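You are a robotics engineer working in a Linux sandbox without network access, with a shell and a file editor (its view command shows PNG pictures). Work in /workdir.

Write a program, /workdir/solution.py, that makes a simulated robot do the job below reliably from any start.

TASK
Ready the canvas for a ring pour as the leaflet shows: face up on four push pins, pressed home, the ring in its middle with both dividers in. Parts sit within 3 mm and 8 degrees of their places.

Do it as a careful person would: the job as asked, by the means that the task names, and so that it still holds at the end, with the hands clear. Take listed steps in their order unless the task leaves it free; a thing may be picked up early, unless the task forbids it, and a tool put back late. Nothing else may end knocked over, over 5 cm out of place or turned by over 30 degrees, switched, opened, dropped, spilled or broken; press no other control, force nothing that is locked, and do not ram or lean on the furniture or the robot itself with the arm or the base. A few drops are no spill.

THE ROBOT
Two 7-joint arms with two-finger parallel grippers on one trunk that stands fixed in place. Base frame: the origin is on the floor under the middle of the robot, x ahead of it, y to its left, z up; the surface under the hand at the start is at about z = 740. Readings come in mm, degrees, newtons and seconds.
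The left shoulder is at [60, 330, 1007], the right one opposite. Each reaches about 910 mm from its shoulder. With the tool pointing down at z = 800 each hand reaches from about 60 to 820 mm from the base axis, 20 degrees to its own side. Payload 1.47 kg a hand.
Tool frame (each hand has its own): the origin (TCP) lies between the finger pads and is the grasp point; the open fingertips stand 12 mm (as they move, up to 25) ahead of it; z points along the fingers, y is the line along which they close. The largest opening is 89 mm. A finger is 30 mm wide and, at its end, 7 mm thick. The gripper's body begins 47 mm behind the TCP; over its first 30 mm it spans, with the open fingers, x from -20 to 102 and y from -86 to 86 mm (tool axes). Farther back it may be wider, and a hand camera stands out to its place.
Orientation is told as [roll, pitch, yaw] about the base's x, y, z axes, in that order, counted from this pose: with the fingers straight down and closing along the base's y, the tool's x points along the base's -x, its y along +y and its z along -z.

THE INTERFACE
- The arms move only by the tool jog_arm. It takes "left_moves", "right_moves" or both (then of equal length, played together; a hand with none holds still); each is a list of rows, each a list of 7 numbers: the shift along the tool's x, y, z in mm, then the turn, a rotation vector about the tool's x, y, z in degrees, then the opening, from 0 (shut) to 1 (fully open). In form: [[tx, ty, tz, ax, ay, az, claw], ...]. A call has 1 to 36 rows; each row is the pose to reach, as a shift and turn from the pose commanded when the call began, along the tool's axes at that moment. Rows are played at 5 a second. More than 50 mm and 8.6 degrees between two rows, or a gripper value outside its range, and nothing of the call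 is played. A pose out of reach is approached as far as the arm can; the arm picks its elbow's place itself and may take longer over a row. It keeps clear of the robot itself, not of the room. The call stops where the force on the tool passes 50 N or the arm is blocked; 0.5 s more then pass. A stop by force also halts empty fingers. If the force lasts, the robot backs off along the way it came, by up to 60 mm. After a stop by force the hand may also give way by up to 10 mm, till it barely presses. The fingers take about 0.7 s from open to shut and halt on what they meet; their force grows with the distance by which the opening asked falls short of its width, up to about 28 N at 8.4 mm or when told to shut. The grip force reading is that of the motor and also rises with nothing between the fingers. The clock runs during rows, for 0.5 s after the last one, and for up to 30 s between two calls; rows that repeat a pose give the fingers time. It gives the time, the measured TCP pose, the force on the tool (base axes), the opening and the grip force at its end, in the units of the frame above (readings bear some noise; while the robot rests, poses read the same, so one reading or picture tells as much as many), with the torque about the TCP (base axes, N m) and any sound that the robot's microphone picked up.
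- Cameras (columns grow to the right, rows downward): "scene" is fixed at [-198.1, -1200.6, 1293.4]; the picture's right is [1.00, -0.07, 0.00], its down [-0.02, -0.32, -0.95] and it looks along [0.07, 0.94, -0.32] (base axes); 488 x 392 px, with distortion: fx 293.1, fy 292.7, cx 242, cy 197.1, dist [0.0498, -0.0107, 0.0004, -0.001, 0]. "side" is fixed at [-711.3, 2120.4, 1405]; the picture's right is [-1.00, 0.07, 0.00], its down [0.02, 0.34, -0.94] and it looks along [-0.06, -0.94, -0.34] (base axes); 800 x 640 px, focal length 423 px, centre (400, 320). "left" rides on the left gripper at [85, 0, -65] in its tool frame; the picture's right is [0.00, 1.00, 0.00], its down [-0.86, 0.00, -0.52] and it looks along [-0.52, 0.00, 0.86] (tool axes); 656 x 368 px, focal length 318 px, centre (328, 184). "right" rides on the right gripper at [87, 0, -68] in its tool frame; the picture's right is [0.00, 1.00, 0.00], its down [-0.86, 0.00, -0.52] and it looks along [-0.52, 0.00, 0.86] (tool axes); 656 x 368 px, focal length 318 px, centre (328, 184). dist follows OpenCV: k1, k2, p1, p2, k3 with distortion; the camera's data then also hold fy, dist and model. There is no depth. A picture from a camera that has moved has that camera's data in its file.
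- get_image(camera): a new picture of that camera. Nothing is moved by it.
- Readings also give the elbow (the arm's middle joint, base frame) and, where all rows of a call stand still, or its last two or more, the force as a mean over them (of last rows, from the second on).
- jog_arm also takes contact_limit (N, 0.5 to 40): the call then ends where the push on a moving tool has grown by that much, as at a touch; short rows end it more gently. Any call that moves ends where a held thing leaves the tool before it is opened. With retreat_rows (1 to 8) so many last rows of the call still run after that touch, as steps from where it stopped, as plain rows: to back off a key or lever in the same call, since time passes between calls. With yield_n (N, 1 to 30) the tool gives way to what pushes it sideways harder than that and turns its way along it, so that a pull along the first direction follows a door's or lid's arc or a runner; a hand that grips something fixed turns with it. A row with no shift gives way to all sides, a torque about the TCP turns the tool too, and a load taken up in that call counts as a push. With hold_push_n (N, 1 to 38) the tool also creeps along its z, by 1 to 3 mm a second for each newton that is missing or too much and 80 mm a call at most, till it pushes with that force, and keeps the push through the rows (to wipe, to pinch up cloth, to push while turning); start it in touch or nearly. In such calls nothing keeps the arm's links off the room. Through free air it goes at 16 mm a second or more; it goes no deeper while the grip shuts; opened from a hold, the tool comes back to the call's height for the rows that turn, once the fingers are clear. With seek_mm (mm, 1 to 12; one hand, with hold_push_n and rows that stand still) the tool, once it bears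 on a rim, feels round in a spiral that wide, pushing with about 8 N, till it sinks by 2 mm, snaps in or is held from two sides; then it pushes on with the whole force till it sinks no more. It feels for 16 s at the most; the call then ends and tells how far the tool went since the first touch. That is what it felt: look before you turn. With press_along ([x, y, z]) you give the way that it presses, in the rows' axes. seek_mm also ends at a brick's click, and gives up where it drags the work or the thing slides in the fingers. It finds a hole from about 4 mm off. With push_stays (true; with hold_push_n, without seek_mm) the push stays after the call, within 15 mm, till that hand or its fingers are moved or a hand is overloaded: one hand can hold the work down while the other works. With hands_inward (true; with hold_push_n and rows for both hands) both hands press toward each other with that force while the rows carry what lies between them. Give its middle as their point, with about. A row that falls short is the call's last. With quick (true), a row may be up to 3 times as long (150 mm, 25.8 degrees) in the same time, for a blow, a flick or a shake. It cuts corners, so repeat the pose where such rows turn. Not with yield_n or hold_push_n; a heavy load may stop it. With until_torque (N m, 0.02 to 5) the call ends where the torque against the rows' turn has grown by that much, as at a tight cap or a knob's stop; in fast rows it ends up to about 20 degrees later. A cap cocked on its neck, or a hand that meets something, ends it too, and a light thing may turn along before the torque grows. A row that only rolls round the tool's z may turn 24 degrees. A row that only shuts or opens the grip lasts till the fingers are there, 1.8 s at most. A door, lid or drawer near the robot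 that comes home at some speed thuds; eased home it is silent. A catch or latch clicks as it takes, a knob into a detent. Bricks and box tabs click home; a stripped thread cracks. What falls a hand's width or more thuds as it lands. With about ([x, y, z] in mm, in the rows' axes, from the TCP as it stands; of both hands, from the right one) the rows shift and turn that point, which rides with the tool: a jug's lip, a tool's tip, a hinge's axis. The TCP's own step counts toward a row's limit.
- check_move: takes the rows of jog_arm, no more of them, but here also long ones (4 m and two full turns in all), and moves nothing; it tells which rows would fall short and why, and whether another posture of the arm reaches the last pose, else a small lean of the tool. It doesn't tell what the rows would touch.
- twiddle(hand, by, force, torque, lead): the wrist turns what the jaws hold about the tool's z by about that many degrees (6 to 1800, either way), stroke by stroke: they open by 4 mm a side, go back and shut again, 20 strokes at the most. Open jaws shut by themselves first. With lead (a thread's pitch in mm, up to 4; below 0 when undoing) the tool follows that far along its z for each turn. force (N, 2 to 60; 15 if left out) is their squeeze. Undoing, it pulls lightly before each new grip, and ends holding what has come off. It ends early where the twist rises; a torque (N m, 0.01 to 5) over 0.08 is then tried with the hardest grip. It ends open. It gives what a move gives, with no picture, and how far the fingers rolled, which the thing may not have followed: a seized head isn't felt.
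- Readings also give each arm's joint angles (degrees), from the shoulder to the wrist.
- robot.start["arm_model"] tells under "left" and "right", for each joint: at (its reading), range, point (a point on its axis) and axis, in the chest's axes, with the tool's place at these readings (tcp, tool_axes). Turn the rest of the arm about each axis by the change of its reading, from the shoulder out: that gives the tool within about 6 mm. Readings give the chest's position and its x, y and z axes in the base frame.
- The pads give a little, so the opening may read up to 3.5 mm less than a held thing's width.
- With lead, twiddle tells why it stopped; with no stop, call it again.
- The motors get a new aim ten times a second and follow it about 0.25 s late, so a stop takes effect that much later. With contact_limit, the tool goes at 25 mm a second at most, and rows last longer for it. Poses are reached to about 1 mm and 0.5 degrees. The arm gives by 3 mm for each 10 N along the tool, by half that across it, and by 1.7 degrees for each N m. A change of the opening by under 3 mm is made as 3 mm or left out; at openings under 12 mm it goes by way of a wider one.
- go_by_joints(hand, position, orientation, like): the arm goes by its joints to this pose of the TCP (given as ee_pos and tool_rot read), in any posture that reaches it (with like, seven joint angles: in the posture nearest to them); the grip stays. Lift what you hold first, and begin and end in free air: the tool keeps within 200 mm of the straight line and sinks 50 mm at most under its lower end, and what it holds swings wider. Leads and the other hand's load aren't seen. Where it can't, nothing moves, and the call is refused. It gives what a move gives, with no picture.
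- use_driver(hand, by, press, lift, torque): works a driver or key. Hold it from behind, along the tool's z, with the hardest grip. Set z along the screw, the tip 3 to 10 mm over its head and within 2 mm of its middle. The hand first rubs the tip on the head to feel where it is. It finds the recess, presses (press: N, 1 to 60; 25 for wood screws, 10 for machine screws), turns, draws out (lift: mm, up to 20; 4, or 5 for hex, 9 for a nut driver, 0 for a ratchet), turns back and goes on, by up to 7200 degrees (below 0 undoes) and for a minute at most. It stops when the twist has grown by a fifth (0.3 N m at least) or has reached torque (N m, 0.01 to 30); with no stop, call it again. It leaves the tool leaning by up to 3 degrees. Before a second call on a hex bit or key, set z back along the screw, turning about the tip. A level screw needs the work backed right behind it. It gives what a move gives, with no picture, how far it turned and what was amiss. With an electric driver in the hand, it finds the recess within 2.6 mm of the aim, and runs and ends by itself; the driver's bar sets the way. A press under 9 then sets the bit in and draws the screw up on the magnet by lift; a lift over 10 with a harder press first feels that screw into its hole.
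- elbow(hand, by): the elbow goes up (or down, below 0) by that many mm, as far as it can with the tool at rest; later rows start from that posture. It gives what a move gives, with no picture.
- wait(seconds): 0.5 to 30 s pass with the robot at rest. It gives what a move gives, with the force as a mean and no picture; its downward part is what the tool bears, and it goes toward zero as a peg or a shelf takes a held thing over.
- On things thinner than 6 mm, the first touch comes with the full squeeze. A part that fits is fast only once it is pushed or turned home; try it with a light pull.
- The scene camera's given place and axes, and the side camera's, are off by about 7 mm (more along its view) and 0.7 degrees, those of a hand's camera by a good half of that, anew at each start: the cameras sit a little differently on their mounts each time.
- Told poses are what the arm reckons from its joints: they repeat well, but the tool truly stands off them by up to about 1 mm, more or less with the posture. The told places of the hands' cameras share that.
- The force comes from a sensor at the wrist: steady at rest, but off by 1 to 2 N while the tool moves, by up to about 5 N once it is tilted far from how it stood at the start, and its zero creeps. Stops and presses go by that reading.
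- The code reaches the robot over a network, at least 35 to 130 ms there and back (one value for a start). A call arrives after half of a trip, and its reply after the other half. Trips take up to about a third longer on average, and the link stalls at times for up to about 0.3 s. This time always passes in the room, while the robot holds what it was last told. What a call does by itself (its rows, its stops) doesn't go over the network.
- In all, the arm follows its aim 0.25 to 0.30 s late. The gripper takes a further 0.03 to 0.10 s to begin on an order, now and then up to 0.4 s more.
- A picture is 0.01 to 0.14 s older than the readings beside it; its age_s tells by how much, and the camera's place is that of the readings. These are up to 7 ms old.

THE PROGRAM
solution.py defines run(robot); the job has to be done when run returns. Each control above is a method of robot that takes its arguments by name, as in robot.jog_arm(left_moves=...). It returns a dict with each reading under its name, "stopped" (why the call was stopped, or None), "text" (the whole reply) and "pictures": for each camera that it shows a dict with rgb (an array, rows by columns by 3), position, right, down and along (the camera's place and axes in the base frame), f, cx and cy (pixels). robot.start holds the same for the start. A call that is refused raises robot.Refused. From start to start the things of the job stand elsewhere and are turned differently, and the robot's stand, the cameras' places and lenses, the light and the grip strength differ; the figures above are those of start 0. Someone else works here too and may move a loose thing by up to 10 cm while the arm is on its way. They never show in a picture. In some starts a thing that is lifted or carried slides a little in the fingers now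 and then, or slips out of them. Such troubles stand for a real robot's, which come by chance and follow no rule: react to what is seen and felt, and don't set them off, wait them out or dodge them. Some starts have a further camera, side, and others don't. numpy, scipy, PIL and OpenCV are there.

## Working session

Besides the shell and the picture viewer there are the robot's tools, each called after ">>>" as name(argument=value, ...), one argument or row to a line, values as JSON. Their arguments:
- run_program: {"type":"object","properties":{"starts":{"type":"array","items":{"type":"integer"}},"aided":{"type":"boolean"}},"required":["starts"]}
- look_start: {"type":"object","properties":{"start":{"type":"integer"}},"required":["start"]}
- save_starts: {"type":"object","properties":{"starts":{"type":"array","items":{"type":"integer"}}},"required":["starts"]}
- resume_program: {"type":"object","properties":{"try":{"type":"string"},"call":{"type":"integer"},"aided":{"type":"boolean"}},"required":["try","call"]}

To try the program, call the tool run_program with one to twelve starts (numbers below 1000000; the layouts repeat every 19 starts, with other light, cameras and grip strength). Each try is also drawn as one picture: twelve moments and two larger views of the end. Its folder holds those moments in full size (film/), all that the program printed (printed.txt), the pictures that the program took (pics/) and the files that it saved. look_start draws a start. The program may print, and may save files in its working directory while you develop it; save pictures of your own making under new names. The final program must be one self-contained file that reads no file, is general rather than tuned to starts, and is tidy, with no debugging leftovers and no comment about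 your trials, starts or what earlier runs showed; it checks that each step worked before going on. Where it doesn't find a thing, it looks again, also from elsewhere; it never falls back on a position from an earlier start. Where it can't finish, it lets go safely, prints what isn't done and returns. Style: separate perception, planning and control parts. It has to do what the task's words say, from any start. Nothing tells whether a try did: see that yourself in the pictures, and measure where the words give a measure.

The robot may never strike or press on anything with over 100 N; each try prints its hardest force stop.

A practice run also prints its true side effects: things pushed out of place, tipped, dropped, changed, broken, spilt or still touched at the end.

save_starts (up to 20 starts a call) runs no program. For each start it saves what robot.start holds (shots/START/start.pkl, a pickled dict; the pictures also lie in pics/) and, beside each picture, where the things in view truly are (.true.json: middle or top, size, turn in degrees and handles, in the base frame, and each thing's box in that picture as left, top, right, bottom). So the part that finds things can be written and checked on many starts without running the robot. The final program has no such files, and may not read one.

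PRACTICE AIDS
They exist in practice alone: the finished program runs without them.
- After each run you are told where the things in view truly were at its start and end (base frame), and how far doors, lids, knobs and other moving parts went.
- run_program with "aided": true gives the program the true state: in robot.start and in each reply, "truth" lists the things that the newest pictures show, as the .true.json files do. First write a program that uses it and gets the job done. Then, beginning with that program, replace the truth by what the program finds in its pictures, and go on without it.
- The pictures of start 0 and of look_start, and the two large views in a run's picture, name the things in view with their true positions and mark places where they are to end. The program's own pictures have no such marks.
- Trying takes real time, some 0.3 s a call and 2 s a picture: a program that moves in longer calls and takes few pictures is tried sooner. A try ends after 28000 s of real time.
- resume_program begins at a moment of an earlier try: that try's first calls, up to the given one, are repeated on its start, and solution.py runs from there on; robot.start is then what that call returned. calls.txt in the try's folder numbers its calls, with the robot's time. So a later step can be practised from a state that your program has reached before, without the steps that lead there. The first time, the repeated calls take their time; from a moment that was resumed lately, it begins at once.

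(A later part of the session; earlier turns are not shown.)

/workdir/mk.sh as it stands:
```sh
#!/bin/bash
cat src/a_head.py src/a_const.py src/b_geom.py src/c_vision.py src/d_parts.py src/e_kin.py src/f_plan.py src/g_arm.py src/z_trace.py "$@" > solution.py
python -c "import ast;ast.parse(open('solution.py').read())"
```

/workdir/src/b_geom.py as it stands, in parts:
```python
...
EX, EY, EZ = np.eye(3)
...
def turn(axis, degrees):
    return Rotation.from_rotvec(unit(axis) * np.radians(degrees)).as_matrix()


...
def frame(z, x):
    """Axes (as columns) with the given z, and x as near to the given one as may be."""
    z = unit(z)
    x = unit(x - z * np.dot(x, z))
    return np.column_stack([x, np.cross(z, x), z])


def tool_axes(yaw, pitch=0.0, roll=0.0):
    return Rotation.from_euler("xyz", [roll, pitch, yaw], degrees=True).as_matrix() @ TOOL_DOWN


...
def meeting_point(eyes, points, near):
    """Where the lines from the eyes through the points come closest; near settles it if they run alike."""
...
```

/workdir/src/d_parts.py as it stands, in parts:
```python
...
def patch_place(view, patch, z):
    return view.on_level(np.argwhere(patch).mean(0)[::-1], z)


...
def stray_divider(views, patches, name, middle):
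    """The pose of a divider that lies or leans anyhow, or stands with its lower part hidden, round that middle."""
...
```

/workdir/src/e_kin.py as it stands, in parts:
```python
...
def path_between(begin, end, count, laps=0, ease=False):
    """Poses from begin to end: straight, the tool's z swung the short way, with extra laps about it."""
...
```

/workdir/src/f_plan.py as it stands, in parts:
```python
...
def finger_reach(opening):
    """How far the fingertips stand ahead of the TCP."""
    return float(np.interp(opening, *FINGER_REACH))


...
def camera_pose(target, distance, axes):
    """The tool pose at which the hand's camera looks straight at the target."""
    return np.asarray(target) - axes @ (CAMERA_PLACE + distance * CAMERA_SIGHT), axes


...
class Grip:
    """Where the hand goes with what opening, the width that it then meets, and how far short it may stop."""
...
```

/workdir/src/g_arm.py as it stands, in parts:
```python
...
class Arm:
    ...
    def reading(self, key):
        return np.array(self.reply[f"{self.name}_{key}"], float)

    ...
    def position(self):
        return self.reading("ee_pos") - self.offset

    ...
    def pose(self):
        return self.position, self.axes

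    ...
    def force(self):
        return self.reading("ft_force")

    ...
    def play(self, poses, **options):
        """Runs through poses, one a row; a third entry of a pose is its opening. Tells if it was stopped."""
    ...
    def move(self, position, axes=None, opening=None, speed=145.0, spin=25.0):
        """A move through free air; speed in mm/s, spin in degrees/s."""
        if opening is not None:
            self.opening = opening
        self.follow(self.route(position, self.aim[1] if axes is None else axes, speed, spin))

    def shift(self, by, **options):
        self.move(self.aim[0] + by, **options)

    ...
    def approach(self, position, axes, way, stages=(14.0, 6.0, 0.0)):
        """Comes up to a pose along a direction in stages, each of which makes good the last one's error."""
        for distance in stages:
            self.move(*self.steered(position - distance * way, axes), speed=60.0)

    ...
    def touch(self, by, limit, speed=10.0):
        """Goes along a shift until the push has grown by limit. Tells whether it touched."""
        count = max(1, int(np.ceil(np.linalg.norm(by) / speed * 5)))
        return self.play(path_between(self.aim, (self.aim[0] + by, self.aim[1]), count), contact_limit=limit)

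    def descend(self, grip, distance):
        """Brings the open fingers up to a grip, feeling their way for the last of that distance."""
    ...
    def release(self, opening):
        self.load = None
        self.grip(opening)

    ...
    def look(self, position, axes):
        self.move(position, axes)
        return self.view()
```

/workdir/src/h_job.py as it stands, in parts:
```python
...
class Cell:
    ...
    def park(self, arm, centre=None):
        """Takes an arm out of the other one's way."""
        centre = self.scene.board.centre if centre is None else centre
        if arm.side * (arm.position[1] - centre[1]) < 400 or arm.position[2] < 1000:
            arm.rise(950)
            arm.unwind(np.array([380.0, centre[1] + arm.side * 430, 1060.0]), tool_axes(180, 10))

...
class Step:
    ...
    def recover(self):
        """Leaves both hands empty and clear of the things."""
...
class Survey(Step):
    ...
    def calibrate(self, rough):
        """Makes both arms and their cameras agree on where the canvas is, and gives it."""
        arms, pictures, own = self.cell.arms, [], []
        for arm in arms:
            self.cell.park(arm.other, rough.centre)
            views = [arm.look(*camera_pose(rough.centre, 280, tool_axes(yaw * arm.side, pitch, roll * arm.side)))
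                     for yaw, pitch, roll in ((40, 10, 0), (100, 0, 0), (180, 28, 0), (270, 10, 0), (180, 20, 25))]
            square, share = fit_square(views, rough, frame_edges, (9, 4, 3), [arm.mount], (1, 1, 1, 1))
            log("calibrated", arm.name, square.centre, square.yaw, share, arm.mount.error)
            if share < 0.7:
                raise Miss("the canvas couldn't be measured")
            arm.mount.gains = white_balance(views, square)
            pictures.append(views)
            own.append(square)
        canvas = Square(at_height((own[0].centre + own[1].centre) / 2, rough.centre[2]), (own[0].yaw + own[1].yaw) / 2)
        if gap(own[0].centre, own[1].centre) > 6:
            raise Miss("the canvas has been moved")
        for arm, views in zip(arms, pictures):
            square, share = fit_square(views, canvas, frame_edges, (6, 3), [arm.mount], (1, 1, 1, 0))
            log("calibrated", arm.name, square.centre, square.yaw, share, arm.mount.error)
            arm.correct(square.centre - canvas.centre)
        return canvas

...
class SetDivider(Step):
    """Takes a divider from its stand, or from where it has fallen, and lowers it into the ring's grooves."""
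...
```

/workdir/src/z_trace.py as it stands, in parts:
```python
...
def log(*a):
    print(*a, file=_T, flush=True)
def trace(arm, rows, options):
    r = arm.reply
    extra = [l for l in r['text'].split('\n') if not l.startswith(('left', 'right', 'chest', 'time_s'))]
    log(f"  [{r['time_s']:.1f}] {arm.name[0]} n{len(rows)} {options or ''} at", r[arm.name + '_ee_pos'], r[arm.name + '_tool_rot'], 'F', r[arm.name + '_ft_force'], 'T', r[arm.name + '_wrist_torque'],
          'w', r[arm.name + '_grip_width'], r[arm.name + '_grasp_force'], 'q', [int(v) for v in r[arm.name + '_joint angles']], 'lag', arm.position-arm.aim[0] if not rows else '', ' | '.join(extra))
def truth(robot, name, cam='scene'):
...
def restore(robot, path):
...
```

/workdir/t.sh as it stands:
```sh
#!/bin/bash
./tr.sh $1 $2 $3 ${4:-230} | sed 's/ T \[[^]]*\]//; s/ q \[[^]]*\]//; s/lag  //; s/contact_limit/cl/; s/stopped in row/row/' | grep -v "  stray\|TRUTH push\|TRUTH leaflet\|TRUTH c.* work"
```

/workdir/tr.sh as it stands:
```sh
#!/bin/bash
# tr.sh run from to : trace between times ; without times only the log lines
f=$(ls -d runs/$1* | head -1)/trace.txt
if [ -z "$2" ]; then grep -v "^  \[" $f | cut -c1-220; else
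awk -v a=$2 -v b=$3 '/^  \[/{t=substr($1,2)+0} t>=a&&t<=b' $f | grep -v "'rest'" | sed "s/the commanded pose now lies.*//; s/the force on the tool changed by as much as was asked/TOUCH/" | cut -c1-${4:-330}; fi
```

```bash
cd /workdir && cat x1.py x3.py; cat > x3.py <<'E'


def run(robot):
    cell=restore(robot,'/workdir/runs/023_start40/ck_8.pkl'); cell.scene.checked=False
    step=SetDivider(cell,'teal'); step.recover()
    scene=cell.scene; arm=cell.left
    spot=np.array([494.,-37.7,787.3])
    cell.park(cell.right)
    import itertools
    for rep in range(3):
      for name in ('base','steps','press','w2','along0','up1'):
        views = [arm.look(*camera_pose(spot, 220, tool_axes(yaw, 5))) for yaw in (90,180)]
        patches=step.patches(views)
        plate = stray_divider(views, patches, 'teal', meeting_point([v.position for v in views],[patch_place(*p,787) for p in zip(views,patches)],spot))
        spot=plate.middle
        axes=frame(-plate.face, plate.axes[:,2]); width=51
        along=0 if name=='along0' else 8
        grip=Grip((plate.middle+along*axes[:,0]+(finger_reach(width)+2.5)*plate.face,axes),60,51)
        try:
            arm.move(grip.pose[0]+80*EZ,axes,opening=60.)
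            arm.move(grip.pose[0]+30*EZ,axes,opening=60.)
            arm.descend(grip,12.0)
            arm.touch(8*axes[:,2],2.0,speed=5.0)
            z0=arm.position[2]
            if name=='press': arm.play([(arm.aim[0]-3*EZ,arm.aim[1])]*3)
            if name=='up1': arm.play([(arm.aim[0]+1.2*EZ,arm.aim[1])]*3)
            if name=='steps':
                for o in (56,53,50,47): arm.grip(o)
            elif name=='w2': arm.grip(49)
            else: arm.grip(47)
            r=[name,round(z0,1),round(arm.position[2],1),arm.width,float(arm.reading('grasp_force')),arm.force[2]]
            p=arm.aim[0].copy()
            if arm.width>49.5:
                arm.play(path_between(arm.aim,(p+12*EZ,arm.aim[1]),4)); r+= [arm.width]
                arm.play(path_between(arm.aim,(p+70*EZ,arm.aim[1]),7,ease=True)); r+= [arm.width]
                arm.play(path_between(arm.aim,(p+6*EZ,arm.aim[1]),7,ease=True)); r+= [arm.width]
                arm.touch(-8*EZ,2.0)
            print(*r); log('RESULT',*r)
        except Miss as e: print(name,e)
        arm.release(62.); arm.aim=arm.pose; arm.shift(60*EZ); arm.opening=89.
E
./mk.sh src/h_job.py x3.py
```

```text
def run(robot):
    cell=Cell(robot)
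    #CHAOS
    steps=[Survey(cell)]+[SetPin(cell,c) for c in Scene.CORNERS]+[TurnCanvas(cell),SetRing(cell),SetDivider(cell,"pink"),SetDivider(cell,"teal"),CheckRing(cell)]
    for k,step in enumerate(steps):
        if k: checkpoint(cell,k)
        why=step.perform()
        if why: print('not done',step.what,why); log('NOT DONE',step.what,why); break
    else: checkpoint(cell,len(steps))
    cell.withdraw()
    log('END');truth(robot,'')
def run(robot):
    cell=restore(robot,'/workdir/runs/017_start25/ck_4.pkl'); cell.scene.checked=False
    step=SetPin(cell,Scene.CORNERS[3])
    step.recover()
    pin=step.find()
    g=best_grip(shifting_grips(pin),cell.left.kinematics,cell.scene.obstacles(but=[pin]),least=0.3)
    log('would',g.pose[0],bearing(g.pose[1][:,0]),g.opening,clearance(g.pose,g.opening,cell.scene.obstacles(but=[pin])))
    for k in range(2):
        pin=step.study(step.nudge(pin)); truth(robot,'push')
    step.fetch(pin); truth(robot,'push')
```

>>> resume_program(
  try="023_start40",
  call=741,
  aided=true,
)

```text
start 40: the program ran to its end; ended at 1746 s after 333 calls; force stops 0; side effects: none; picture: runs/024_start40/film.png
truly, at the start (base frame, mm): primed canvas middle [472.0, 40.0, 755.0], turned -90.0 degrees; pouring ring middle [364.0, -225.0, 769.0], turned 98.0 degrees; pink divider middle [513.0, -150.0, 776.0], turned 0.0 degrees; teal divider middle [513.0, -220.0, 776.0], turned 0.0 degrees; push pin middle [535.0, 197.0, 755.0], turned 20.0 degrees; push pin middle [433.0, 385.0, 755.0], turned 95.0 degrees; push pin middle [294.0, 116.0, 755.0], turned 167.0 degrees; push pin middle [340.0, 59.0, 755.0], turned -112.0 degrees; canvas work board middle [450.0, 40.0, 751.0], turned -90.0 degrees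; leaflet middle [757.0, 36.0, 873.0], turned -81.0 degrees
truly, at the end (base frame, mm): primed canvas middle [467.0, 36.0, 777.0], turned -115.0 degrees; pouring ring middle [467.0, 33.0, 809.0], turned 62.0 degrees; pink divider middle [467.0, 34.0, 818.0], turned -118.0 degrees; teal divider middle [537.0, 14.0, 787.0], turned 76.0 degrees; push pin middle [426.0, 151.0, 762.0], turned -137.0 degrees; push pin middle [352.0, -5.0, 762.0], turned 160.0 degrees; push pin middle [582.0, 77.0, 762.0], turned -34.0 degrees; push pin middle [508.0, -79.0, 762.0], turned -153.0 degrees; canvas work board middle [450.0, 40.0, 751.0], turned -90.0 degrees; leaflet middle [757.0, 36.0, 873.0], turned -81.0 degrees; clock work board middle [748.0, 40.0, 568.0], turned -90.0 degrees; teal mailer left inner wall middle [435.0, -631.0, 741.0], turned to 0.0 degrees (shut 90.0, open 0.0); teal mailer left wall top middle [435.0, -665.0, 741.0], turned to 0.0 degrees (shut 90.0, open 0.0); teal mailer left outer wall middle [435.0, -700.0, 741.0], turned to -0.0 degrees (shut 90.0, open 0.0)
truly, parts that move: teal mailer left inner wall turns from 90 (shut) to 0 (open) degrees: 0 at the start, 0 to 0 on the way, 0 at the end; teal mailer left outer wall turns from 90 (shut) to 0 (open) degrees: -0 at the start, -0 to -0 on the way, -0 at the end; teal mailer left front ear turns from 90 (shut) to 0 (open) degrees: -0 at the start, -0 to -0 on the way, -0 at the end; teal mailer left wall top turns from 90 (shut) to 0 (open) degrees: 0 at the start, 0 to 0 on the way, 0 at the end
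base 808.4 812.3 47.3 0.0 1.8
steps 808.0 812.3 44.9 5.3 6.9
press 807.9 812.1 45.6 5.9 9.4
w2 807.9 811.1 48.7 1.0 3.6
along0 808.0 809.7 50.9 16.6 2.4 50.9 50.9 50.9
up1 807.9 811.8 46.8 0.3 2.8
base 808.0 811.9 46.8 0.1 1.6
steps 808.0 809.7 51.1 16.8 3.3 51.1 51.1 46.3
press 807.8 809.7 50.9 14.2 6.9 50.9 50.9 44.9
w2 807.9 809.8 51.1 15.5 3.1 51.1 51.1 51.1
along0 807.9 811.9 48.0 0.4 1.6
up1 807.8 811.7 46.8 0.9 3.1
base 807.8 811.9 46.8 0.1 1.5
steps 807.8 809.6 50.9 16.9 -0.6 50.9 50.9 50.9
press 807.9 809.6 50.9 14.8 6.8 50.9 47.3 47.3
w2 808.0 810.7 49.9 0.6 2.6 49.7 49.7 49.7
along0 807.9 809.6 51.1 16.0 2.3 51.1 51.1 51.1
up1 807.6 809.5 50.9 17.4 1.5 50.9 50.9 50.9
```

```bash
cd /workdir && cat > x3.py <<'E'


def run(robot):
    cell=restore(robot,'/workdir/runs/023_start40/ck_8.pkl'); cell.scene.checked=False
    step=SetDivider(cell,'teal'); step.recover()
    scene=cell.scene; arm=cell.left
    spot=np.array([494.,-37.7,787.3])
    cell.park(cell.right)
    for rep in range(4):
      for name in ('base','neg8','neg15','pitch20','pitch-20'):
        views = [arm.look(*camera_pose(spot, 220, tool_axes(yaw, 5))) for yaw in (90,180)]
        patches=step.patches(views)
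        plate = stray_divider(views, patches, 'teal', meeting_point([v.position for v in views],[patch_place(*p,787) for p in zip(views,patches)],spot))
        spot=plate.middle
        axes=frame(-plate.face, plate.axes[:,2]); width=51
        along={'neg8':-8,'neg15':-15}.get(name,8)
        grip=Grip((plate.middle+along*axes[:,0]+(finger_reach(width)+2.5)*plate.face,axes),60,51)
        if name.startswith('pitch'):
            a=float(name[5:]); ax=axes@turn(EY,a)
            low=min((ax@[x,0,finger_reach(width)] for x in (-15,15)),key=lambda v:v[2])
            grip=Grip((plate.middle+2.5*EZ-low,ax),60,51); axes=ax
        try:
            arm.move(grip.pose[0]+80*EZ,axes,opening=60.)
            arm.approach(grip.pose[0]+6*EZ,axes,-EZ)
            arm.touch(-16*EZ,2.0,speed=5.0)
            z0=arm.position[2]
            if rep==0: Image.fromarray(robot.get_image(camera='left')['pictures']['left']['rgb']).save(f'a_{name}_0.png')
            arm.grip(47)
            if rep==0: Image.fromarray(robot.get_image(camera='left')['pictures']['left']['rgb']).save(f'a_{name}_1.png')
            r=[name,round(z0,1),round(arm.position[2],1),arm.width,float(arm.reading('grasp_force')),arm.force[2]]
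            p=arm.aim[0].copy()
            if arm.width>49.5:
                arm.play(path_between(arm.aim,(p+12*EZ,arm.aim[1]),4)); r+= [arm.width]
                arm.play(path_between(arm.aim,(p+70*EZ,arm.aim[1]),7,ease=True)); r+= [arm.width]
                arm.play(path_between(arm.aim,(p+6*EZ,arm.aim[1]),7,ease=True)); r+= [arm.width]
                arm.touch(-8*EZ,2.0)
            print(*r); log('RESULT',*r)
        except Miss as e: print(name,e)
        arm.release(62.); arm.aim=arm.pose; arm.shift(60*EZ); arm.opening=89.
E
sed -i '1i from PIL import Image' x3.py; ./mk.sh src/h_job.py x3.py
```

```text
(no output)
```

>>> resume_program(
  try="023_start40",
  call=741,
  aided=true,
)

```text
start 40: the program ran to its end; ended at 1812 s after 353 calls; force stops 0; side effects: none; picture: runs/025_start40/film.png
truly, at the start (base frame, mm): primed canvas middle [472.0, 40.0, 755.0], turned -90.0 degrees; pouring ring middle [364.0, -225.0, 769.0], turned 98.0 degrees; pink divider middle [513.0, -150.0, 776.0], turned 0.0 degrees; teal divider middle [513.0, -220.0, 776.0], turned 0.0 degrees; push pin middle [535.0, 197.0, 755.0], turned 20.0 degrees; push pin middle [433.0, 385.0, 755.0], turned 95.0 degrees; push pin middle [294.0, 116.0, 755.0], turned 167.0 degrees; push pin middle [340.0, 59.0, 755.0], turned -112.0 degrees; canvas work board middle [450.0, 40.0, 751.0], turned -90.0 degrees; leaflet middle [757.0, 36.0, 873.0], turned -81.0 degrees
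truly, at the end (base frame, mm): primed canvas middle [470.0, 41.0, 777.0], turned -114.0 degrees; pouring ring middle [423.0, 67.0, 809.0], turned 78.0 degrees; pink divider middle [423.0, 68.0, 818.0], turned -102.0 degrees; teal divider middle [548.0, 33.0, 787.0], turned 66.0 degrees; push pin middle [356.0, -2.0, 762.0], turned 161.0 degrees; push pin middle [513.0, -73.0, 762.0], turned -151.0 degrees; canvas work board middle [450.0, 40.0, 751.0], turned -90.0 degrees; leaflet middle [757.0, 36.0, 873.0], turned -81.0 degrees; clock work board middle [748.0, 40.0, 568.0], turned -90.0 degrees; teal mailer left inner wall middle [435.0, -631.0, 741.0], turned to 0.0 degrees (shut 90.0, open 0.0); teal mailer left wall top middle [435.0, -665.0, 741.0], turned to 0.0 degrees (shut 90.0, open 0.0); teal mailer left outer wall middle [435.0, -700.0, 741.0], turned to -0.0 degrees (shut 90.0, open 0.0)
truly, parts that move: teal mailer left inner wall turns from 90 (shut) to 0 (open) degrees: 0 at the start, 0 to 0 on the way, 0 at the end; teal mailer left outer wall turns from 90 (shut) to 0 (open) degrees: -0 at the start, -0 to -0 on the way, -0 at the end; teal mailer left wall top turns from 90 (shut) to 0 (open) degrees: 0 at the start, 0 to 0 on the way, 0 at the end
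base 807.9 810.0 50.9 17.1 2.5 51.1 47.3 47.3
neg8 808.1 811.3 47.5 1.6 4.5
neg15 807.9 809.8 51.1 18.0 3.0 51.1 47.3 47.3
pitch20 811.7 813.4 50.9 17.8 2.3 50.9 50.9 50.9
pitch-20 811.8 813.4 50.9 17.4 2.2 50.9 50.9 50.9
base 808.4 811.1 47.5 0.4 3.3
neg8 808.0 809.6 51.1 17.6 3.4 51.1 51.1 47.3
neg15 807.7 812.1 47.3 0.8 1.5
pitch20 811.6 813.2 50.9 17.5 2.1 50.9 50.9 50.9
pitch-20 811.5 813.1 50.9 17.8 2.6 50.9 50.9 50.9
base 808.0 811.0 47.5 0.8 4.1
neg8 807.7 812.1 47.3 0.0 1.2
neg15 807.7 811.8 46.8 0.3 0.6
pitch20 811.7 813.3 50.9 15.6 1.7 50.9 50.9 50.9
pitch-20 811.6 813.1 50.9 17.6 2.5 50.9 50.9 50.9
base 807.9 809.6 50.9 17.5 2.5 50.9 46.8 46.8
neg8 807.7 811.9 46.3 0.0 1.2
neg15 807.7 809.4 51.1 18.5 2.7 51.1 51.1 51.1
pitch20 811.5 813.1 50.9 18.0 2.5 50.9 50.9 50.9
pitch-20 811.5 813.4 50.9 16.1 2.2 50.9 50.9 50.9
```

```bash
cd /workdir && python - <<'E'
s=open('x3.py').read()
s=s.replace("for name in ('base','neg8','neg15','pitch20','pitch-20'):","for name in ('pitch6','pitch10','pitch15','pitch35','pitch-10','pitchL15'):")
s=s.replace("        if name.startswith('pitch'):\n            a=float(name[5:]);","        if 'L' in name: axes=axes@turn(EZ,90); width=60\n        if name.startswith('pitch'):\n            a=float(name[5:].strip('L'));")
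s=s.replace("opening=60.)","opening=width+9.)").replace("arm.grip(47)","arm.grip(width-4)").replace("arm.width>49.5","arm.width>width-1.5").replace("arm.release(62.)","arm.release(width+11.)")
s=s.replace("            if rep==0: Image","            if 0: Image")
open('x3.py','w').write(s)
E
./mk.sh src/h_job.py x3.py
```

```text
(no output)
```

>>> resume_program(
  try="023_start40",
  call=741,
  aided=true,
)

```text
start 40: the program ran to its end; ended at 1960 s after 426 calls; force stops 0; side effects: none; picture: runs/026_start40/film.png
truly, at the start (base frame, mm): primed canvas middle [472.0, 40.0, 755.0], turned -90.0 degrees; pouring ring middle [364.0, -225.0, 769.0], turned 98.0 degrees; pink divider middle [513.0, -150.0, 776.0], turned 0.0 degrees; teal divider middle [513.0, -220.0, 776.0], turned 0.0 degrees; push pin middle [535.0, 197.0, 755.0], turned 20.0 degrees; push pin middle [433.0, 385.0, 755.0], turned 95.0 degrees; push pin middle [294.0, 116.0, 755.0], turned 167.0 degrees; push pin middle [340.0, 59.0, 755.0], turned -112.0 degrees; canvas work board middle [450.0, 40.0, 751.0], turned -90.0 degrees; leaflet middle [757.0, 36.0, 873.0], turned -81.0 degrees
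truly, at the end (base frame, mm): primed canvas middle [470.0, 36.0, 777.0], turned -115.0 degrees; pouring ring middle [471.0, 31.0, 809.0], turned 63.0 degrees; pink divider middle [472.0, 32.0, 818.0], turned -117.0 degrees; teal divider middle [455.0, -120.0, 747.0], turned 150.0 degrees; push pin middle [355.0, -6.0, 762.0], turned 161.0 degrees; push pin middle [512.0, -78.0, 762.0], turned -152.0 degrees; canvas work board middle [450.0, 40.0, 751.0], turned -90.0 degrees; leaflet middle [757.0, 36.0, 873.0], turned -81.0 degrees; teal mailer left inner wall middle [435.0, -631.0, 741.0], turned to 0.0 degrees (shut 90.0, open 0.0); teal mailer left wall top middle [435.0, -665.0, 741.0], turned to 0.0 degrees (shut 90.0, open 0.0); white poured tile middle [640.0, -130.0, 443.0], turned -4.0 degrees; green poured tile middle [640.0, -210.0, 443.0], turned 177.0 degrees; clock work board middle [748.0, 40.0, 568.0], turned -90.0 degrees; teal mailer left outer wall middle [435.0, -700.0, 741.0], turned to -0.0 degrees (shut 90.0, open 0.0)
truly, parts that move: teal mailer left inner wall turns from 90 (shut) to 0 (open) degrees: 0 at the start, 0 to 0 on the way, 0 at the end; teal mailer left outer wall turns from 90 (shut) to 0 (open) degrees: -0 at the start, -0 to -0 on the way, -0 at the end; teal mailer left wall top turns from 90 (shut) to 0 (open) degrees: 0 at the start, 0 to 0 on the way, 0 at the end
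pitch6 809.4 811.1 50.9 17.9 2.4 50.9 50.9 50.9
pitch10 810.4 812.2 50.9 17.4 3.1 50.9 50.9 50.9
pitch15 811.2 812.9 50.9 17.8 2.3 50.9 50.9 50.9
pitch35 812.7 814.1 50.9 17.7 2.1 50.9 50.9 50.9
pitch-10 810.2 811.9 50.9 16.0 2.3 50.9 50.9 50.9
pitchL15 809.0 812.5 55.7 0.3 0.1
pitch6 809.4 811.3 50.9 15.7 2.4 50.9 50.9 50.9
pitch10 810.2 811.9 50.9 17.1 3.1 50.9 50.9 50.9
pitch15 810.8 812.7 50.9 17.3 2.0 50.9 50.9 50.9
pitch35 812.6 813.9 50.9 17.9 2.8 50.9 50.9 50.9
pitch-10 810.0 811.5 50.9 17.4 1.9 50.9 50.9 50.9
pitchL15 808.7 812.9 52.3 3.3 4.6
pitch6 809.1 810.8 50.9 15.5 2.9 50.9 50.9 50.9
pitch10 809.8 811.7 50.9 18.0 2.2 50.9 50.9 50.9
pitch15 810.9 812.6 50.9 15.3 2.3 50.9 50.9 50.9
pitch35 812.3 813.7 50.9 18.0 1.6 50.9 50.9 50.9
pitch-10 809.7 811.7 50.9 16.7 1.5 50.9 50.9 50.9
pitchL15 808.6 812.7 55.7 0.1 0.7
pitch6 808.8 810.3 50.9 18.2 1.7 50.9 50.9 50.9
pitch10 810.0 811.5 50.9 17.8 2.6 50.9 50.9 50.9
pitch15 810.3 812.1 50.9 17.9 1.8 50.9 50.9 50.9
pitch35 812.3 813.7 50.9 17.8 1.9 50.9 50.9 50.9
pitch-10 809.7 811.6 50.9 16.9 2.6 50.9 50.9 46.3
pitchL15 769.0 772.4 56.4 0.2 0.7
```

```bash
cd /workdir && ./tr.sh 023_start46 985 1018 250 | grep -v "  stray\|TRUTH push\|TRUTH leaf" | sed 's/ T \[[^]]*\]//' | head -30; ./tr.sh 023_start49 1280 1310 250 | grep -v "  stray\|TRUTH push\|TRUTH leaf" | sed 's/ T \[[^]]*\]//' | head -30;  ./tr.sh 023_start39 1125 1143 250 | grep -v "  stray\|TRUTH push\|TRUTH leaf" | sed 's/ T \[[^]]*\]//' | head -30
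```

```text
  [985.3] r n7  at [533.4, -194.3, 947.5] [-0.1, -0.1, 86.7] F [-1.0, 0.0, -0.4] w 0.0 20.9 q [19, 5, -4, 114, 0, 60, 108] lag  
  [987.2] r n6  at [533.1, -209.5, 867.1] [0.0, 5.1, 60.1] F [-1.0, 0.5, -0.1] w 88.8 0.0 q [21, 13, -6, 117, -2, 53, 137] lag  
  [994.7] r n28  at [533.4, -190.7, 867.4] [-2.1, -1.9, -153.0] F [-1.1, 0.2, -0.5] w 88.8 0.0 q [6, 13, 9, 117, 0, 51, -10] lag  
  [999.5] r n21  at [533.4, -179.5, 867.4] [-0.6, 5.1, -60.1] F [-1.4, 0.6, -0.2] w 88.8 0.0 q [-4, 14, 20, 117, 0, 51, -103] lag  
slot 0.0 0.9391118
stray 60.0 [ 546.27 -194.44  747.61] [0. 0. 1.] [ 0.52 -0.85  0.  ] 0.881230174823055
  [1003.3] r n5  at [533.4, -179.3, 947.5] [-0.3, 5.0, -60.2] F [-1.1, 0.0, -0.7] w 88.8 0.0 q [-4, 7, 21, 111, 2, 63, -104] lag  
  [1008.9] r n25  at [378.9, -501.2, 1058.6] [0.2, 9.8, 179.8] F [-1.0, -0.2, -0.5] w 88.8 0.0 q [-34, -30, 2, 132, 6, 69, -33] lag  
  [1015.5] l n30  at [528.2, -185.2, 952.9] [-0.1, -0.3, 35.3] F [-0.3, 0.5, -0.2] w 68.9 0.0 q [48, 62, -3, 23, 3, 94, -97] lag  
MISS the left hand didn't reach its aim
   TRUTH primed canvas [404.0, -75.0, 777.0] 163.0 180 [768.0, 786.0]
   TRUTH pouring ring [404.0, -76.0, 809.0] 72.0 0 [786.0, 832.0]
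   TRUTH pink divider [546.0, -194.0, 747.0] -149.0 90 [746.0, 748.0]
   TRUTH teal divider [454.0, -331.0, 776.0] 0.0 0 [746.0, 806.0]
   TRUTH canvas work board [391.0, -71.0, 751.0] -90.0 0 [740.0, 762.0]
  [1280.5] r n19  at [526.6, -229.4, 921.3] [0.0, 4.7, -179.9] F [0.3, 0.1, 0.0] w 88.8 0.0 q [-38, 1, 51, 124, -3, 49, 14] lag  
  [1286.0] r n19  at [509.0, -247.1, 920.7] [0.3, 4.8, 90.0] F [0.4, 0.9, -0.1] w 88.8 0.0 q [-32, 2, 45, 122, -7, 57, 106] lag  
  [1293.0] r n27  at [509.1, -218.7, 921.1] [-2.0, 2.7, -121.5] F [0.2, 1.1, -0.2] w 88.8 0.0 q [-32, 1, 44, 123, 2, 54, -47] lag  
  [1295.7] r n10  at [509.1, -212.2, 921.2] [-0.2, 4.9, -89.7] F [-0.2, 0.9, 0.1] w 88.8 0.0 q [-31, 1, 44, 123, 4, 54, -79] lag  
slot 0.0 2.6368768
stray 60.0 [ 508.43 -229.51  787.43] [0. 0. 1.] [-0.05 -1.    0.  ] 0.8275165182202997
  [1298.3] r n2  at [509.7, -212.9, 950.3] [-0.1, 4.9, -89.8] F [0.0, 0.4, 0.0] w 88.8 0.0 q [-31, 0, 44, 120, 6, 59, -81] lag  
  [1302.7] r n19  at [380.2, -592.8, 1060.0] [0.2, 9.5, -179.9] F [0.2, 0.9, -0.1] w 88.8 0.0 q [-66, -19, 20, 122, 14, 70, -51] lag  
  [1307.5] l n19  at [500.6, -207.2, 954.0] [-0.6, -0.4, 92.4] F [-0.3, 0.2, 0.0] w 59.6 0.0 q [47, 64, 20, 20, -19, 96, -33] lag  
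MISS the left hand didn't reach its aim
   TRUTH primed canvas [450.0, -141.0, 777.0] -84.0 180 [768.0, 787.0]
   TRUTH pouring ring [566.0, -253.0, 774.0] 10.0 90 [738.0, 810.0]
   TRUTH pink divider [509.0, -230.0, 787.0] 178.0 90 [786.0, 789.0]
   TRUTH teal divider [502.0, -423.0, 776.0] 0.0 0 [746.0, 806.0]
   TRUTH canvas work board [441.0, -163.0, 751.0] -90.0 0 [740.0, 762.0]
  [1129.4] l n21  at [467.2, 192.0, 947.8] [-0.3, -37.6, -89.9] F [0.0, 0.0, -1.3] w 88.5 0.1 q [-55, -11, 54, 132, 52, 67, 61] lag  
  [1130.3] l n1  at [467.2, 192.3, 943.8] [-0.2, -37.6, -90.0] F [-0.1, -0.5, -1.2] w 88.5 0.2 q [-55, -11, 54, 132, 52, 66, 61] lag  
held right [ 3.29  0.72 17.11] [-0.4  -0.    0.92] change [3.32 0.85 4.47] [  0.57 -23.73  -0.66] 0.83
ring [471.26 100.69 829.28] 0.5 2.5
  [1137.3] r n17  at [469.8, 110.6, 932.9] [0.0, 23.7, 101.9] F [-0.7, -0.7, -0.1] w 2.3 22.8 q [35, 48, 37, 58, -41, 100, 144] lag  
  [1140.1] r n2  at [470.4, 110.7, 919.4] [0.1, 23.0, 101.8] F [-0.5, -2.6, 3.0] w 2.3 22.6 q [87, 63, -72, 60, 36, 96, 108] lag  
  [1141.0] r n1  at [470.5, 110.7, 919.2] [0.1, 22.9, 101.8] F [0.1, -2.5, 3.5] w 2.3 23.0 q [87, 63, -72, 61, 36, 96, 108] lag  
  [1141.9] r n1  at [470.3, 110.6, 919.0] [0.2, 22.9, 101.8] F [-1.8, -3.7, 3.1] w 2.3 23.4 q [87, 63, -72, 61, 36, 96, 108] lag  
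MISS the right hand didn't reach its aim
```

```bash
cd /workdir && ./tr.sh 023_start49 815 1010 200 | grep -v "^  \[" | grep -v "TRUTH push\|TRUTH leaf" | head -70; ./t.sh 023_start49 815 1010 150 | grep "hold_push" 
```

```text
held right [-0.41 -0.03 15.6 ] [ 0. -0.  1.] change [-0.94 -0.03  3.15] [ 0.25  0.25 -0.44] 0.85
ring [ 452.69 -169.02  832.  ] 0.77 -1.5
CHAOS pink right [451.6, -168.6, 931.0] [0.0, -0.1, 166.4]
MISS what the right hand held has slipped out
   TRUTH primed canvas [454.0, -169.0, 778.0] -92.0 180 [768.0, 787.0]
   TRUTH pouring ring [452.0, -169.0, 810.0] -2.0 0 [786.0, 833.0]
   TRUTH pink divider [452.0, -169.0, 818.0] -2.0 0 [788.0, 848.0]
   TRUTH teal divider [502.0, -423.0, 776.0] 0.0 0 [746.0, 806.0]
   TRUTH canvas work board [441.0, -163.0, 751.0] -90.0 0 [740.0, 762.0]
  stray 60.0 [ 450.86 -167.62  824.93] [-0.04 -0.99  0.11] [0.05 0.11 0.99] 0.19 0.66
  stray 60.0 [ 450.85 -169.26  819.15] [ 0.05  1.   -0.01] [-0.05 -0.01 -1.  ] 0.28 0.76
  stray 60.0 [ 452.77 -170.41  818.02] [ 0.05  1.   -0.05] [ 0.03 -0.05 -1.  ] 0.25 0.71
  stray 60.0 [ 450.96 -169.35  819.32] [-0.05 -1.    0.02] [0.05 0.02 1.  ] 0.24 0.75
  stray 60.0 [ 449.95 -168.31  822.26] [-0.05 -1.   -0.01] [ 0.18 -0.02  0.98] 0.27 0.75
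  stray 40.0 [ 452.31 -168.85  828.28] [0.04 1.   0.01] [ 0.02  0.01 -1.  ] 0.38 0.68
  stray 20.0 [ 452.   -168.92  838.39] [0.04 1.   0.01] [ 0.01  0.01 -1.  ] 0.35 0.47
stray 40.0 [ 452.31 -168.85  828.28] [0.04 1.   0.01] [ 0.02  0.01 -1.  ] 0.3841850577565719
canvas False 0.371144562959671 [696.77 -30.16 764.  ] -1.0886457032389927 0.2222222222222222
canvas True 0.9784132242202759 [ 453.46 -168.7   786.05] -2.1668184113787716 1.0
spot ring 0.3251469 0.7133229725875113 [ 453.71 -168.58  831.72]
face [ 453.52 -169.14  786.05] -2.1656385388499677 0.9583333333333334
ring [ 451.85 -168.91  831.46] 0.82 -1.5
shown pink 0.02681927 [0.03 0.  ] -106.56715599723421 0.06967156557965104 [-0.25 -0.3   9.  ]
shown teal 0.0 [0. 0.] -2.165638538849967 0.0 [0. 0. 0.]
ring error [-1.68  0.16 46.  ] 1.1656385388499686
  stray 60.0 [ 477.04 -165.42  826.51] [-0.04 -1.    0.03] [0.36 0.01 0.93] 0.43 0.68
  stray 60.0 [ 479.5  -164.99  830.49] [ 0.03 -0.98  0.19] [0.07 0.19 0.98] 0.24 0.57
  stray 60.0 [ 476.9  -164.58  831.51] [-0.04 -1.   -0.  ] [ 0.54 -0.02  0.84] 0.38 0.62
  stray 60.0 [ 480.84 -165.16  819.42] [-0.03 -1.    0.02] [-0.03  0.03  1.  ] 0.2 0.76
  stray 60.0 [ 480.93 -164.84  818.31] [0.05 1.   0.  ] [ 0.02  0.   -1.  ] 0.23 0.74
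  stray 40.0 [ 479.79 -164.58  828.1 ] [0.06 1.   0.03] [-0.02  0.03 -1.  ] 0.34 0.69
  stray 20.0 [ 480.2  -164.52  838.57] [0.04 1.   0.04] [ 0.    0.04 -1.  ] 0.32 0.48
slot 0.012350261 -0.17078513
stray 60.0 [ 477.04 -165.42  826.51] [-0.04 -1.    0.03] [0.36 0.01 0.93] 0.42978341335866227
  stray 60.0 [ 478.92 -194.99  818.09] [ 0.04  1.   -0.01] [-0.   -0.01 -1.  ] 0.23 0.77
  stray 60.0 [ 478.45 -194.42  817.96] [ 0.    1.   -0.02] [-0.01 -0.02 -1.  ] 0.22 0.77
  stray 60.0 [ 477.66 -195.53  830.43] [ 0.02 -0.98  0.18] [0.07 0.18 0.98] 0.26 0.61
  stray 60.0 [ 478.26 -194.76  817.63] [-0.04 -1.    0.  ] [ 0.02 -0.    1.  ] 0.21 0.77
  stray 60.0 [ 478.47 -194.39  818.46] [-0.01  1.   -0.02] [-0.   -0.02 -1.  ] 0.23 0.78
  stray 40.0 [ 477.81 -194.91  826.64] [ 0.   -1.    0.06] [-0.07 -0.06 -1.  ] 0.37 0.7
  stray 20.0 [ 479.13 -195.18  839.37] [0.06 1.   0.02] [ 0.03  0.02 -1.  ] 0.33 0.49
stray 40.0 [ 477.81 -194.91  826.64] [ 0.   -1.    0.06] [-0.07 -0.06 -1.  ] 0.36817617536232433
  stray 60.0 [ 499.23 -214.87  818.29] [ 0.04  1.   -0.01] [-0.03 -0.01 -1.  ] 0.23 0.78
  stray 60.0 [ 498.91 -214.68  819.45] [ 0.06  1.   -0.02] [-0.05 -0.02 -1.  ] 0.22 0.79
  stray 60.0 [ 495.39 -214.64  831.17] [-0.04 -1.    0.  ] [ 0.52 -0.02  0.85] 0.32 0.61
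  stray 60.0 [ 495.34 -214.72  831.25] [0.01 1.   0.04] [-0.53  0.04 -0.85] 0.08 0.61
  stray 60.0 [ 500.06 -214.57  818.37] [0.05 1.   0.01] [ 0.    0.01 -1.  ] 0.25 0.77
  stray 40.0 [ 499.26 -214.73  827.78] [-0.03 -1.    0.02] [-0.04 -0.02 -1.  ] 0.29 0.72
  stray 20.0 [ 499.83 -214.12  838.48] [0.05 1.   0.07] [-0.01  0.07 -1.  ] 0.3 0.51
slot 0.3309335 0.25297743
stray 60.0 [ 500.06 -214.57  818.37] [0.05 1.   0.01] [ 0.    0.01 -1.  ] 0.24597746583181404
  stray 60.0 [ 520.27 -234.73  817.29] [0.07 1.   0.02] [-0.04  0.03 -1.  ] 0.26 0.79
  stray 60.0 [ 520.02 -234.72  817.35] [-0.07 -1.   -0.03] [ 0.04 -0.03  1.  ] 0.25 0.79
  stray 60.0 [ 521.71 -234.54  817.94] [0.05 1.   0.02] [-0.    0.02 -1.  ] 0.23 0.79
  stray 60.0 [ 521.88 -234.59  817.83] [-0.06 -1.   -0.02] [ 0.01 -0.02  1.  ] 0.21 0.79
  stray 60.0 [ 520.27 -234.69  817.34] [0.07 1.   0.02] [-0.05  0.03 -1.  ] 0.26 0.79
  stray 40.0 [ 521.63 -234.81  828.2 ] [0.05 1.   0.01] [-0.01  0.01 -1.  ] 0.31 0.71
  stray 20.0 [ 521.79 -234.59  838.2 ] [0.05 1.   0.05] [-0.01  0.05 -1.  ] 0.27 0.5
slot 0.20885897 0.2926343
stray 60.0 [ 520.27 -234.73  817.29] [0.07 1.   0.02] [ 0.04 -0.03  1.  ] 0.25905624703575153
MISS there is no room to grip the pink divider
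   TRUTH primed canvas [454.0, -169.0, 778.0] -92.0 180 [768.0, 787.0]
   TRUTH pouring ring [521.0, -235.0, 809.0] -2.0 0 [786.0, 832.0]
   TRUTH pink divider [522.0, -235.0, 818.0] -2.0 0 [788.0, 848.0]
   TRUTH teal divider [502.0, -423.0, 776.0] 0.0 0 [746.0, 806.0]
   TRUTH canvas work board [441.0, -163.0, 751.0] -90.0 0 [740.0, 762.0]
  [891.4] r n9 {'hold_push_n': 5.0} at [492.8, -163.7, 872.2] [-0.2, 0.2, 97.2] F [-1.7, 0.7, 5.6] w 0.0 15.2 q [-20, 7, 42, 1
  [925.5] r n10 {'hold_push_n': 5.0} at [475.3, -205.0, 864.1] [-0.5, 0.2, 177.5] F [-0.4, 1.0, 5.2] w 0.0 16.8 q [-13, 1, 29, 1
  [954.0] r n10 {'hold_push_n': 5.0} at [504.6, -222.6, 872.2] [0.1, -0.2, -135.0] F [-1.4, 2.0, 5.2] w 0.0 15.1 q [-6, 5, 20, 1
  [983.2] r n9 {'hold_push_n': 5.0} at [529.0, -242.5, 872.1] [0.0, 0.2, -133.8] F [-1.7, 1.4, 7.0] w 0.0 14.9 q [-4, 8, 15, 123,
```

```bash
cd /workdir && ./tr.sh 023_start50 1640 1990 160 | grep -v "TRUTH push\|TRUTH leaf\|  stray\|work" | grep "^[a-zA-Z ]\{3\}[^\[]\|hold_push" | grep -v "^  \[.*n[0-9]*  at" | sed 's/ T \[[^]]*\]//; s/ q \[.*//' | head -70
```

```text
MISS the fingers missed the teal divider's edges
   TRUTH primed canvas [415.0, -44.0, 777.0] -93.0 180 [768.0, 786.0]
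   TRUTH pouring ring [419.0, -47.0, 809.0] -94.0 0 [786.0, 832.0]
   TRUTH pink divider [419.0, -48.0, 818.0] 86.0 0 [788.0, 848.0]
   TRUTH teal divider [486.0, -129.0, 787.0] -14.0 90 [786.0, 788.0]
slot 0.0 2.989452
stray 60.0 [ 486.12 -128.42  787.46] [ 0. -0.  1.] [0.25 0.97 0.  ] 0.685458049148161
  [1697.7] r n10 {'hold_push_n': 5.0} at [513.2, -157.4, 810.8] [0.0, 0.2, -137.9] F [0.3, -0.7, 2.0] w 0.0 16.2
slot 0.0 2.9631536
stray 60.0 [ 505.22 -147.77  787.38] [ 0. -0.  1.] [0.23 0.97 0.  ] 0.7861554604047357
carry 1 855.65 60.60961786756275
held left [-37.42  -0.3   21.33] [1.   0.01 0.01] change [ 0.05 -0.33  0.58] [ 1.08 -0.65  0.69] 0.68
held right [-19.64   0.74  12.65] [ 0.   -0.01  1.  ] change [-0.53  0.58  0.05] [ 0.53  0.43 -0.52] 0.83
ring [423.47 -50.05 830.58] 0.65 -5.5
off [-0.31 -0.11 -1.83] [ 0.05  0.25 -0.09]
short -1.2082283265619935
face [687.36 -64.74 786.05] -3.9738152848878108 0.0
MISS the canvas is no longer where it was seen
   TRUTH primed canvas [420.0, -46.0, 777.0] -93.0 180 [768.0, 786.0]
   TRUTH pouring ring [424.0, -49.0, 809.0] -93.0 0 [786.0, 832.0]
   TRUTH pink divider [425.0, -48.0, 818.0] 87.0 0 [788.0, 848.0]
   TRUTH teal divider [425.0, -49.0, 818.0] -3.0 0 [788.0, 848.0]
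stray 40.0 [424.27 -48.95 828.57] [-0.05 -1.    0.01] [-0.03 -0.01 -1.  ] 0.38052390419258264
  [1852.0] r n9 {'hold_push_n': 5.0} at [447.7, -15.7, 871.5] [0.0, 0.1, -36.4] F [-1.1, -1.6, 5.7] w 0.0 18.8
stray 40.0 [441.65 -25.43 826.73] [-0.06 -1.    0.03] [-0.07 -0.03 -1.  ] 0.3751237085087783
  [1886.9] r n9 {'hold_push_n': 5.0} at [465.5, 6.9, 871.2] [0.2, -0.1, -36.5] F [-1.5, -1.0, 5.0] w 0.0 19.0
stray 40.0 [459.75  -1.53 827.5 ] [0.05 1.   0.  ] [ 0.  0. -1.] 0.3522997438048619
  [1921.8] r n9 {'hold_push_n': 5.0} at [482.8, 31.0, 871.4] [-0.2, 0.0, -36.8] F [-1.8, -1.3, 5.2] w 0.0 18.9
stray 40.0 [477.23  21.95 827.56] [0.08 1.   0.01] [ 0.03  0.   -1.  ] 0.3693983700919949
  [1964.0] l n9 {'hold_push_n': 5.0} at [501.2, 52.1, 872.2] [-0.2, 0.6, 143.2] F [-1.8, -1.0, 5.9] w 0.0 18.7
stray 40.0 [493.6   39.44 826.95] [-0.07 -1.    0.01] [-0.03 -0.   -1.  ] 0.4080059250063022
MISS there is no room to grip the teal divider
   TRUTH primed canvas [420.0, -46.0, 777.0] -93.0 180 [768.0, 786.0]
   TRUTH pouring ring [494.0, 40.0, 809.0] -93.0 0 [786.0, 832.0]
   TRUTH pink divider [494.0, 39.0, 817.0] 87.0 0 [787.0, 847.0]
   TRUTH teal divider [494.0, 39.0, 817.0] -3.0 0 [787.0, 848.0]
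```

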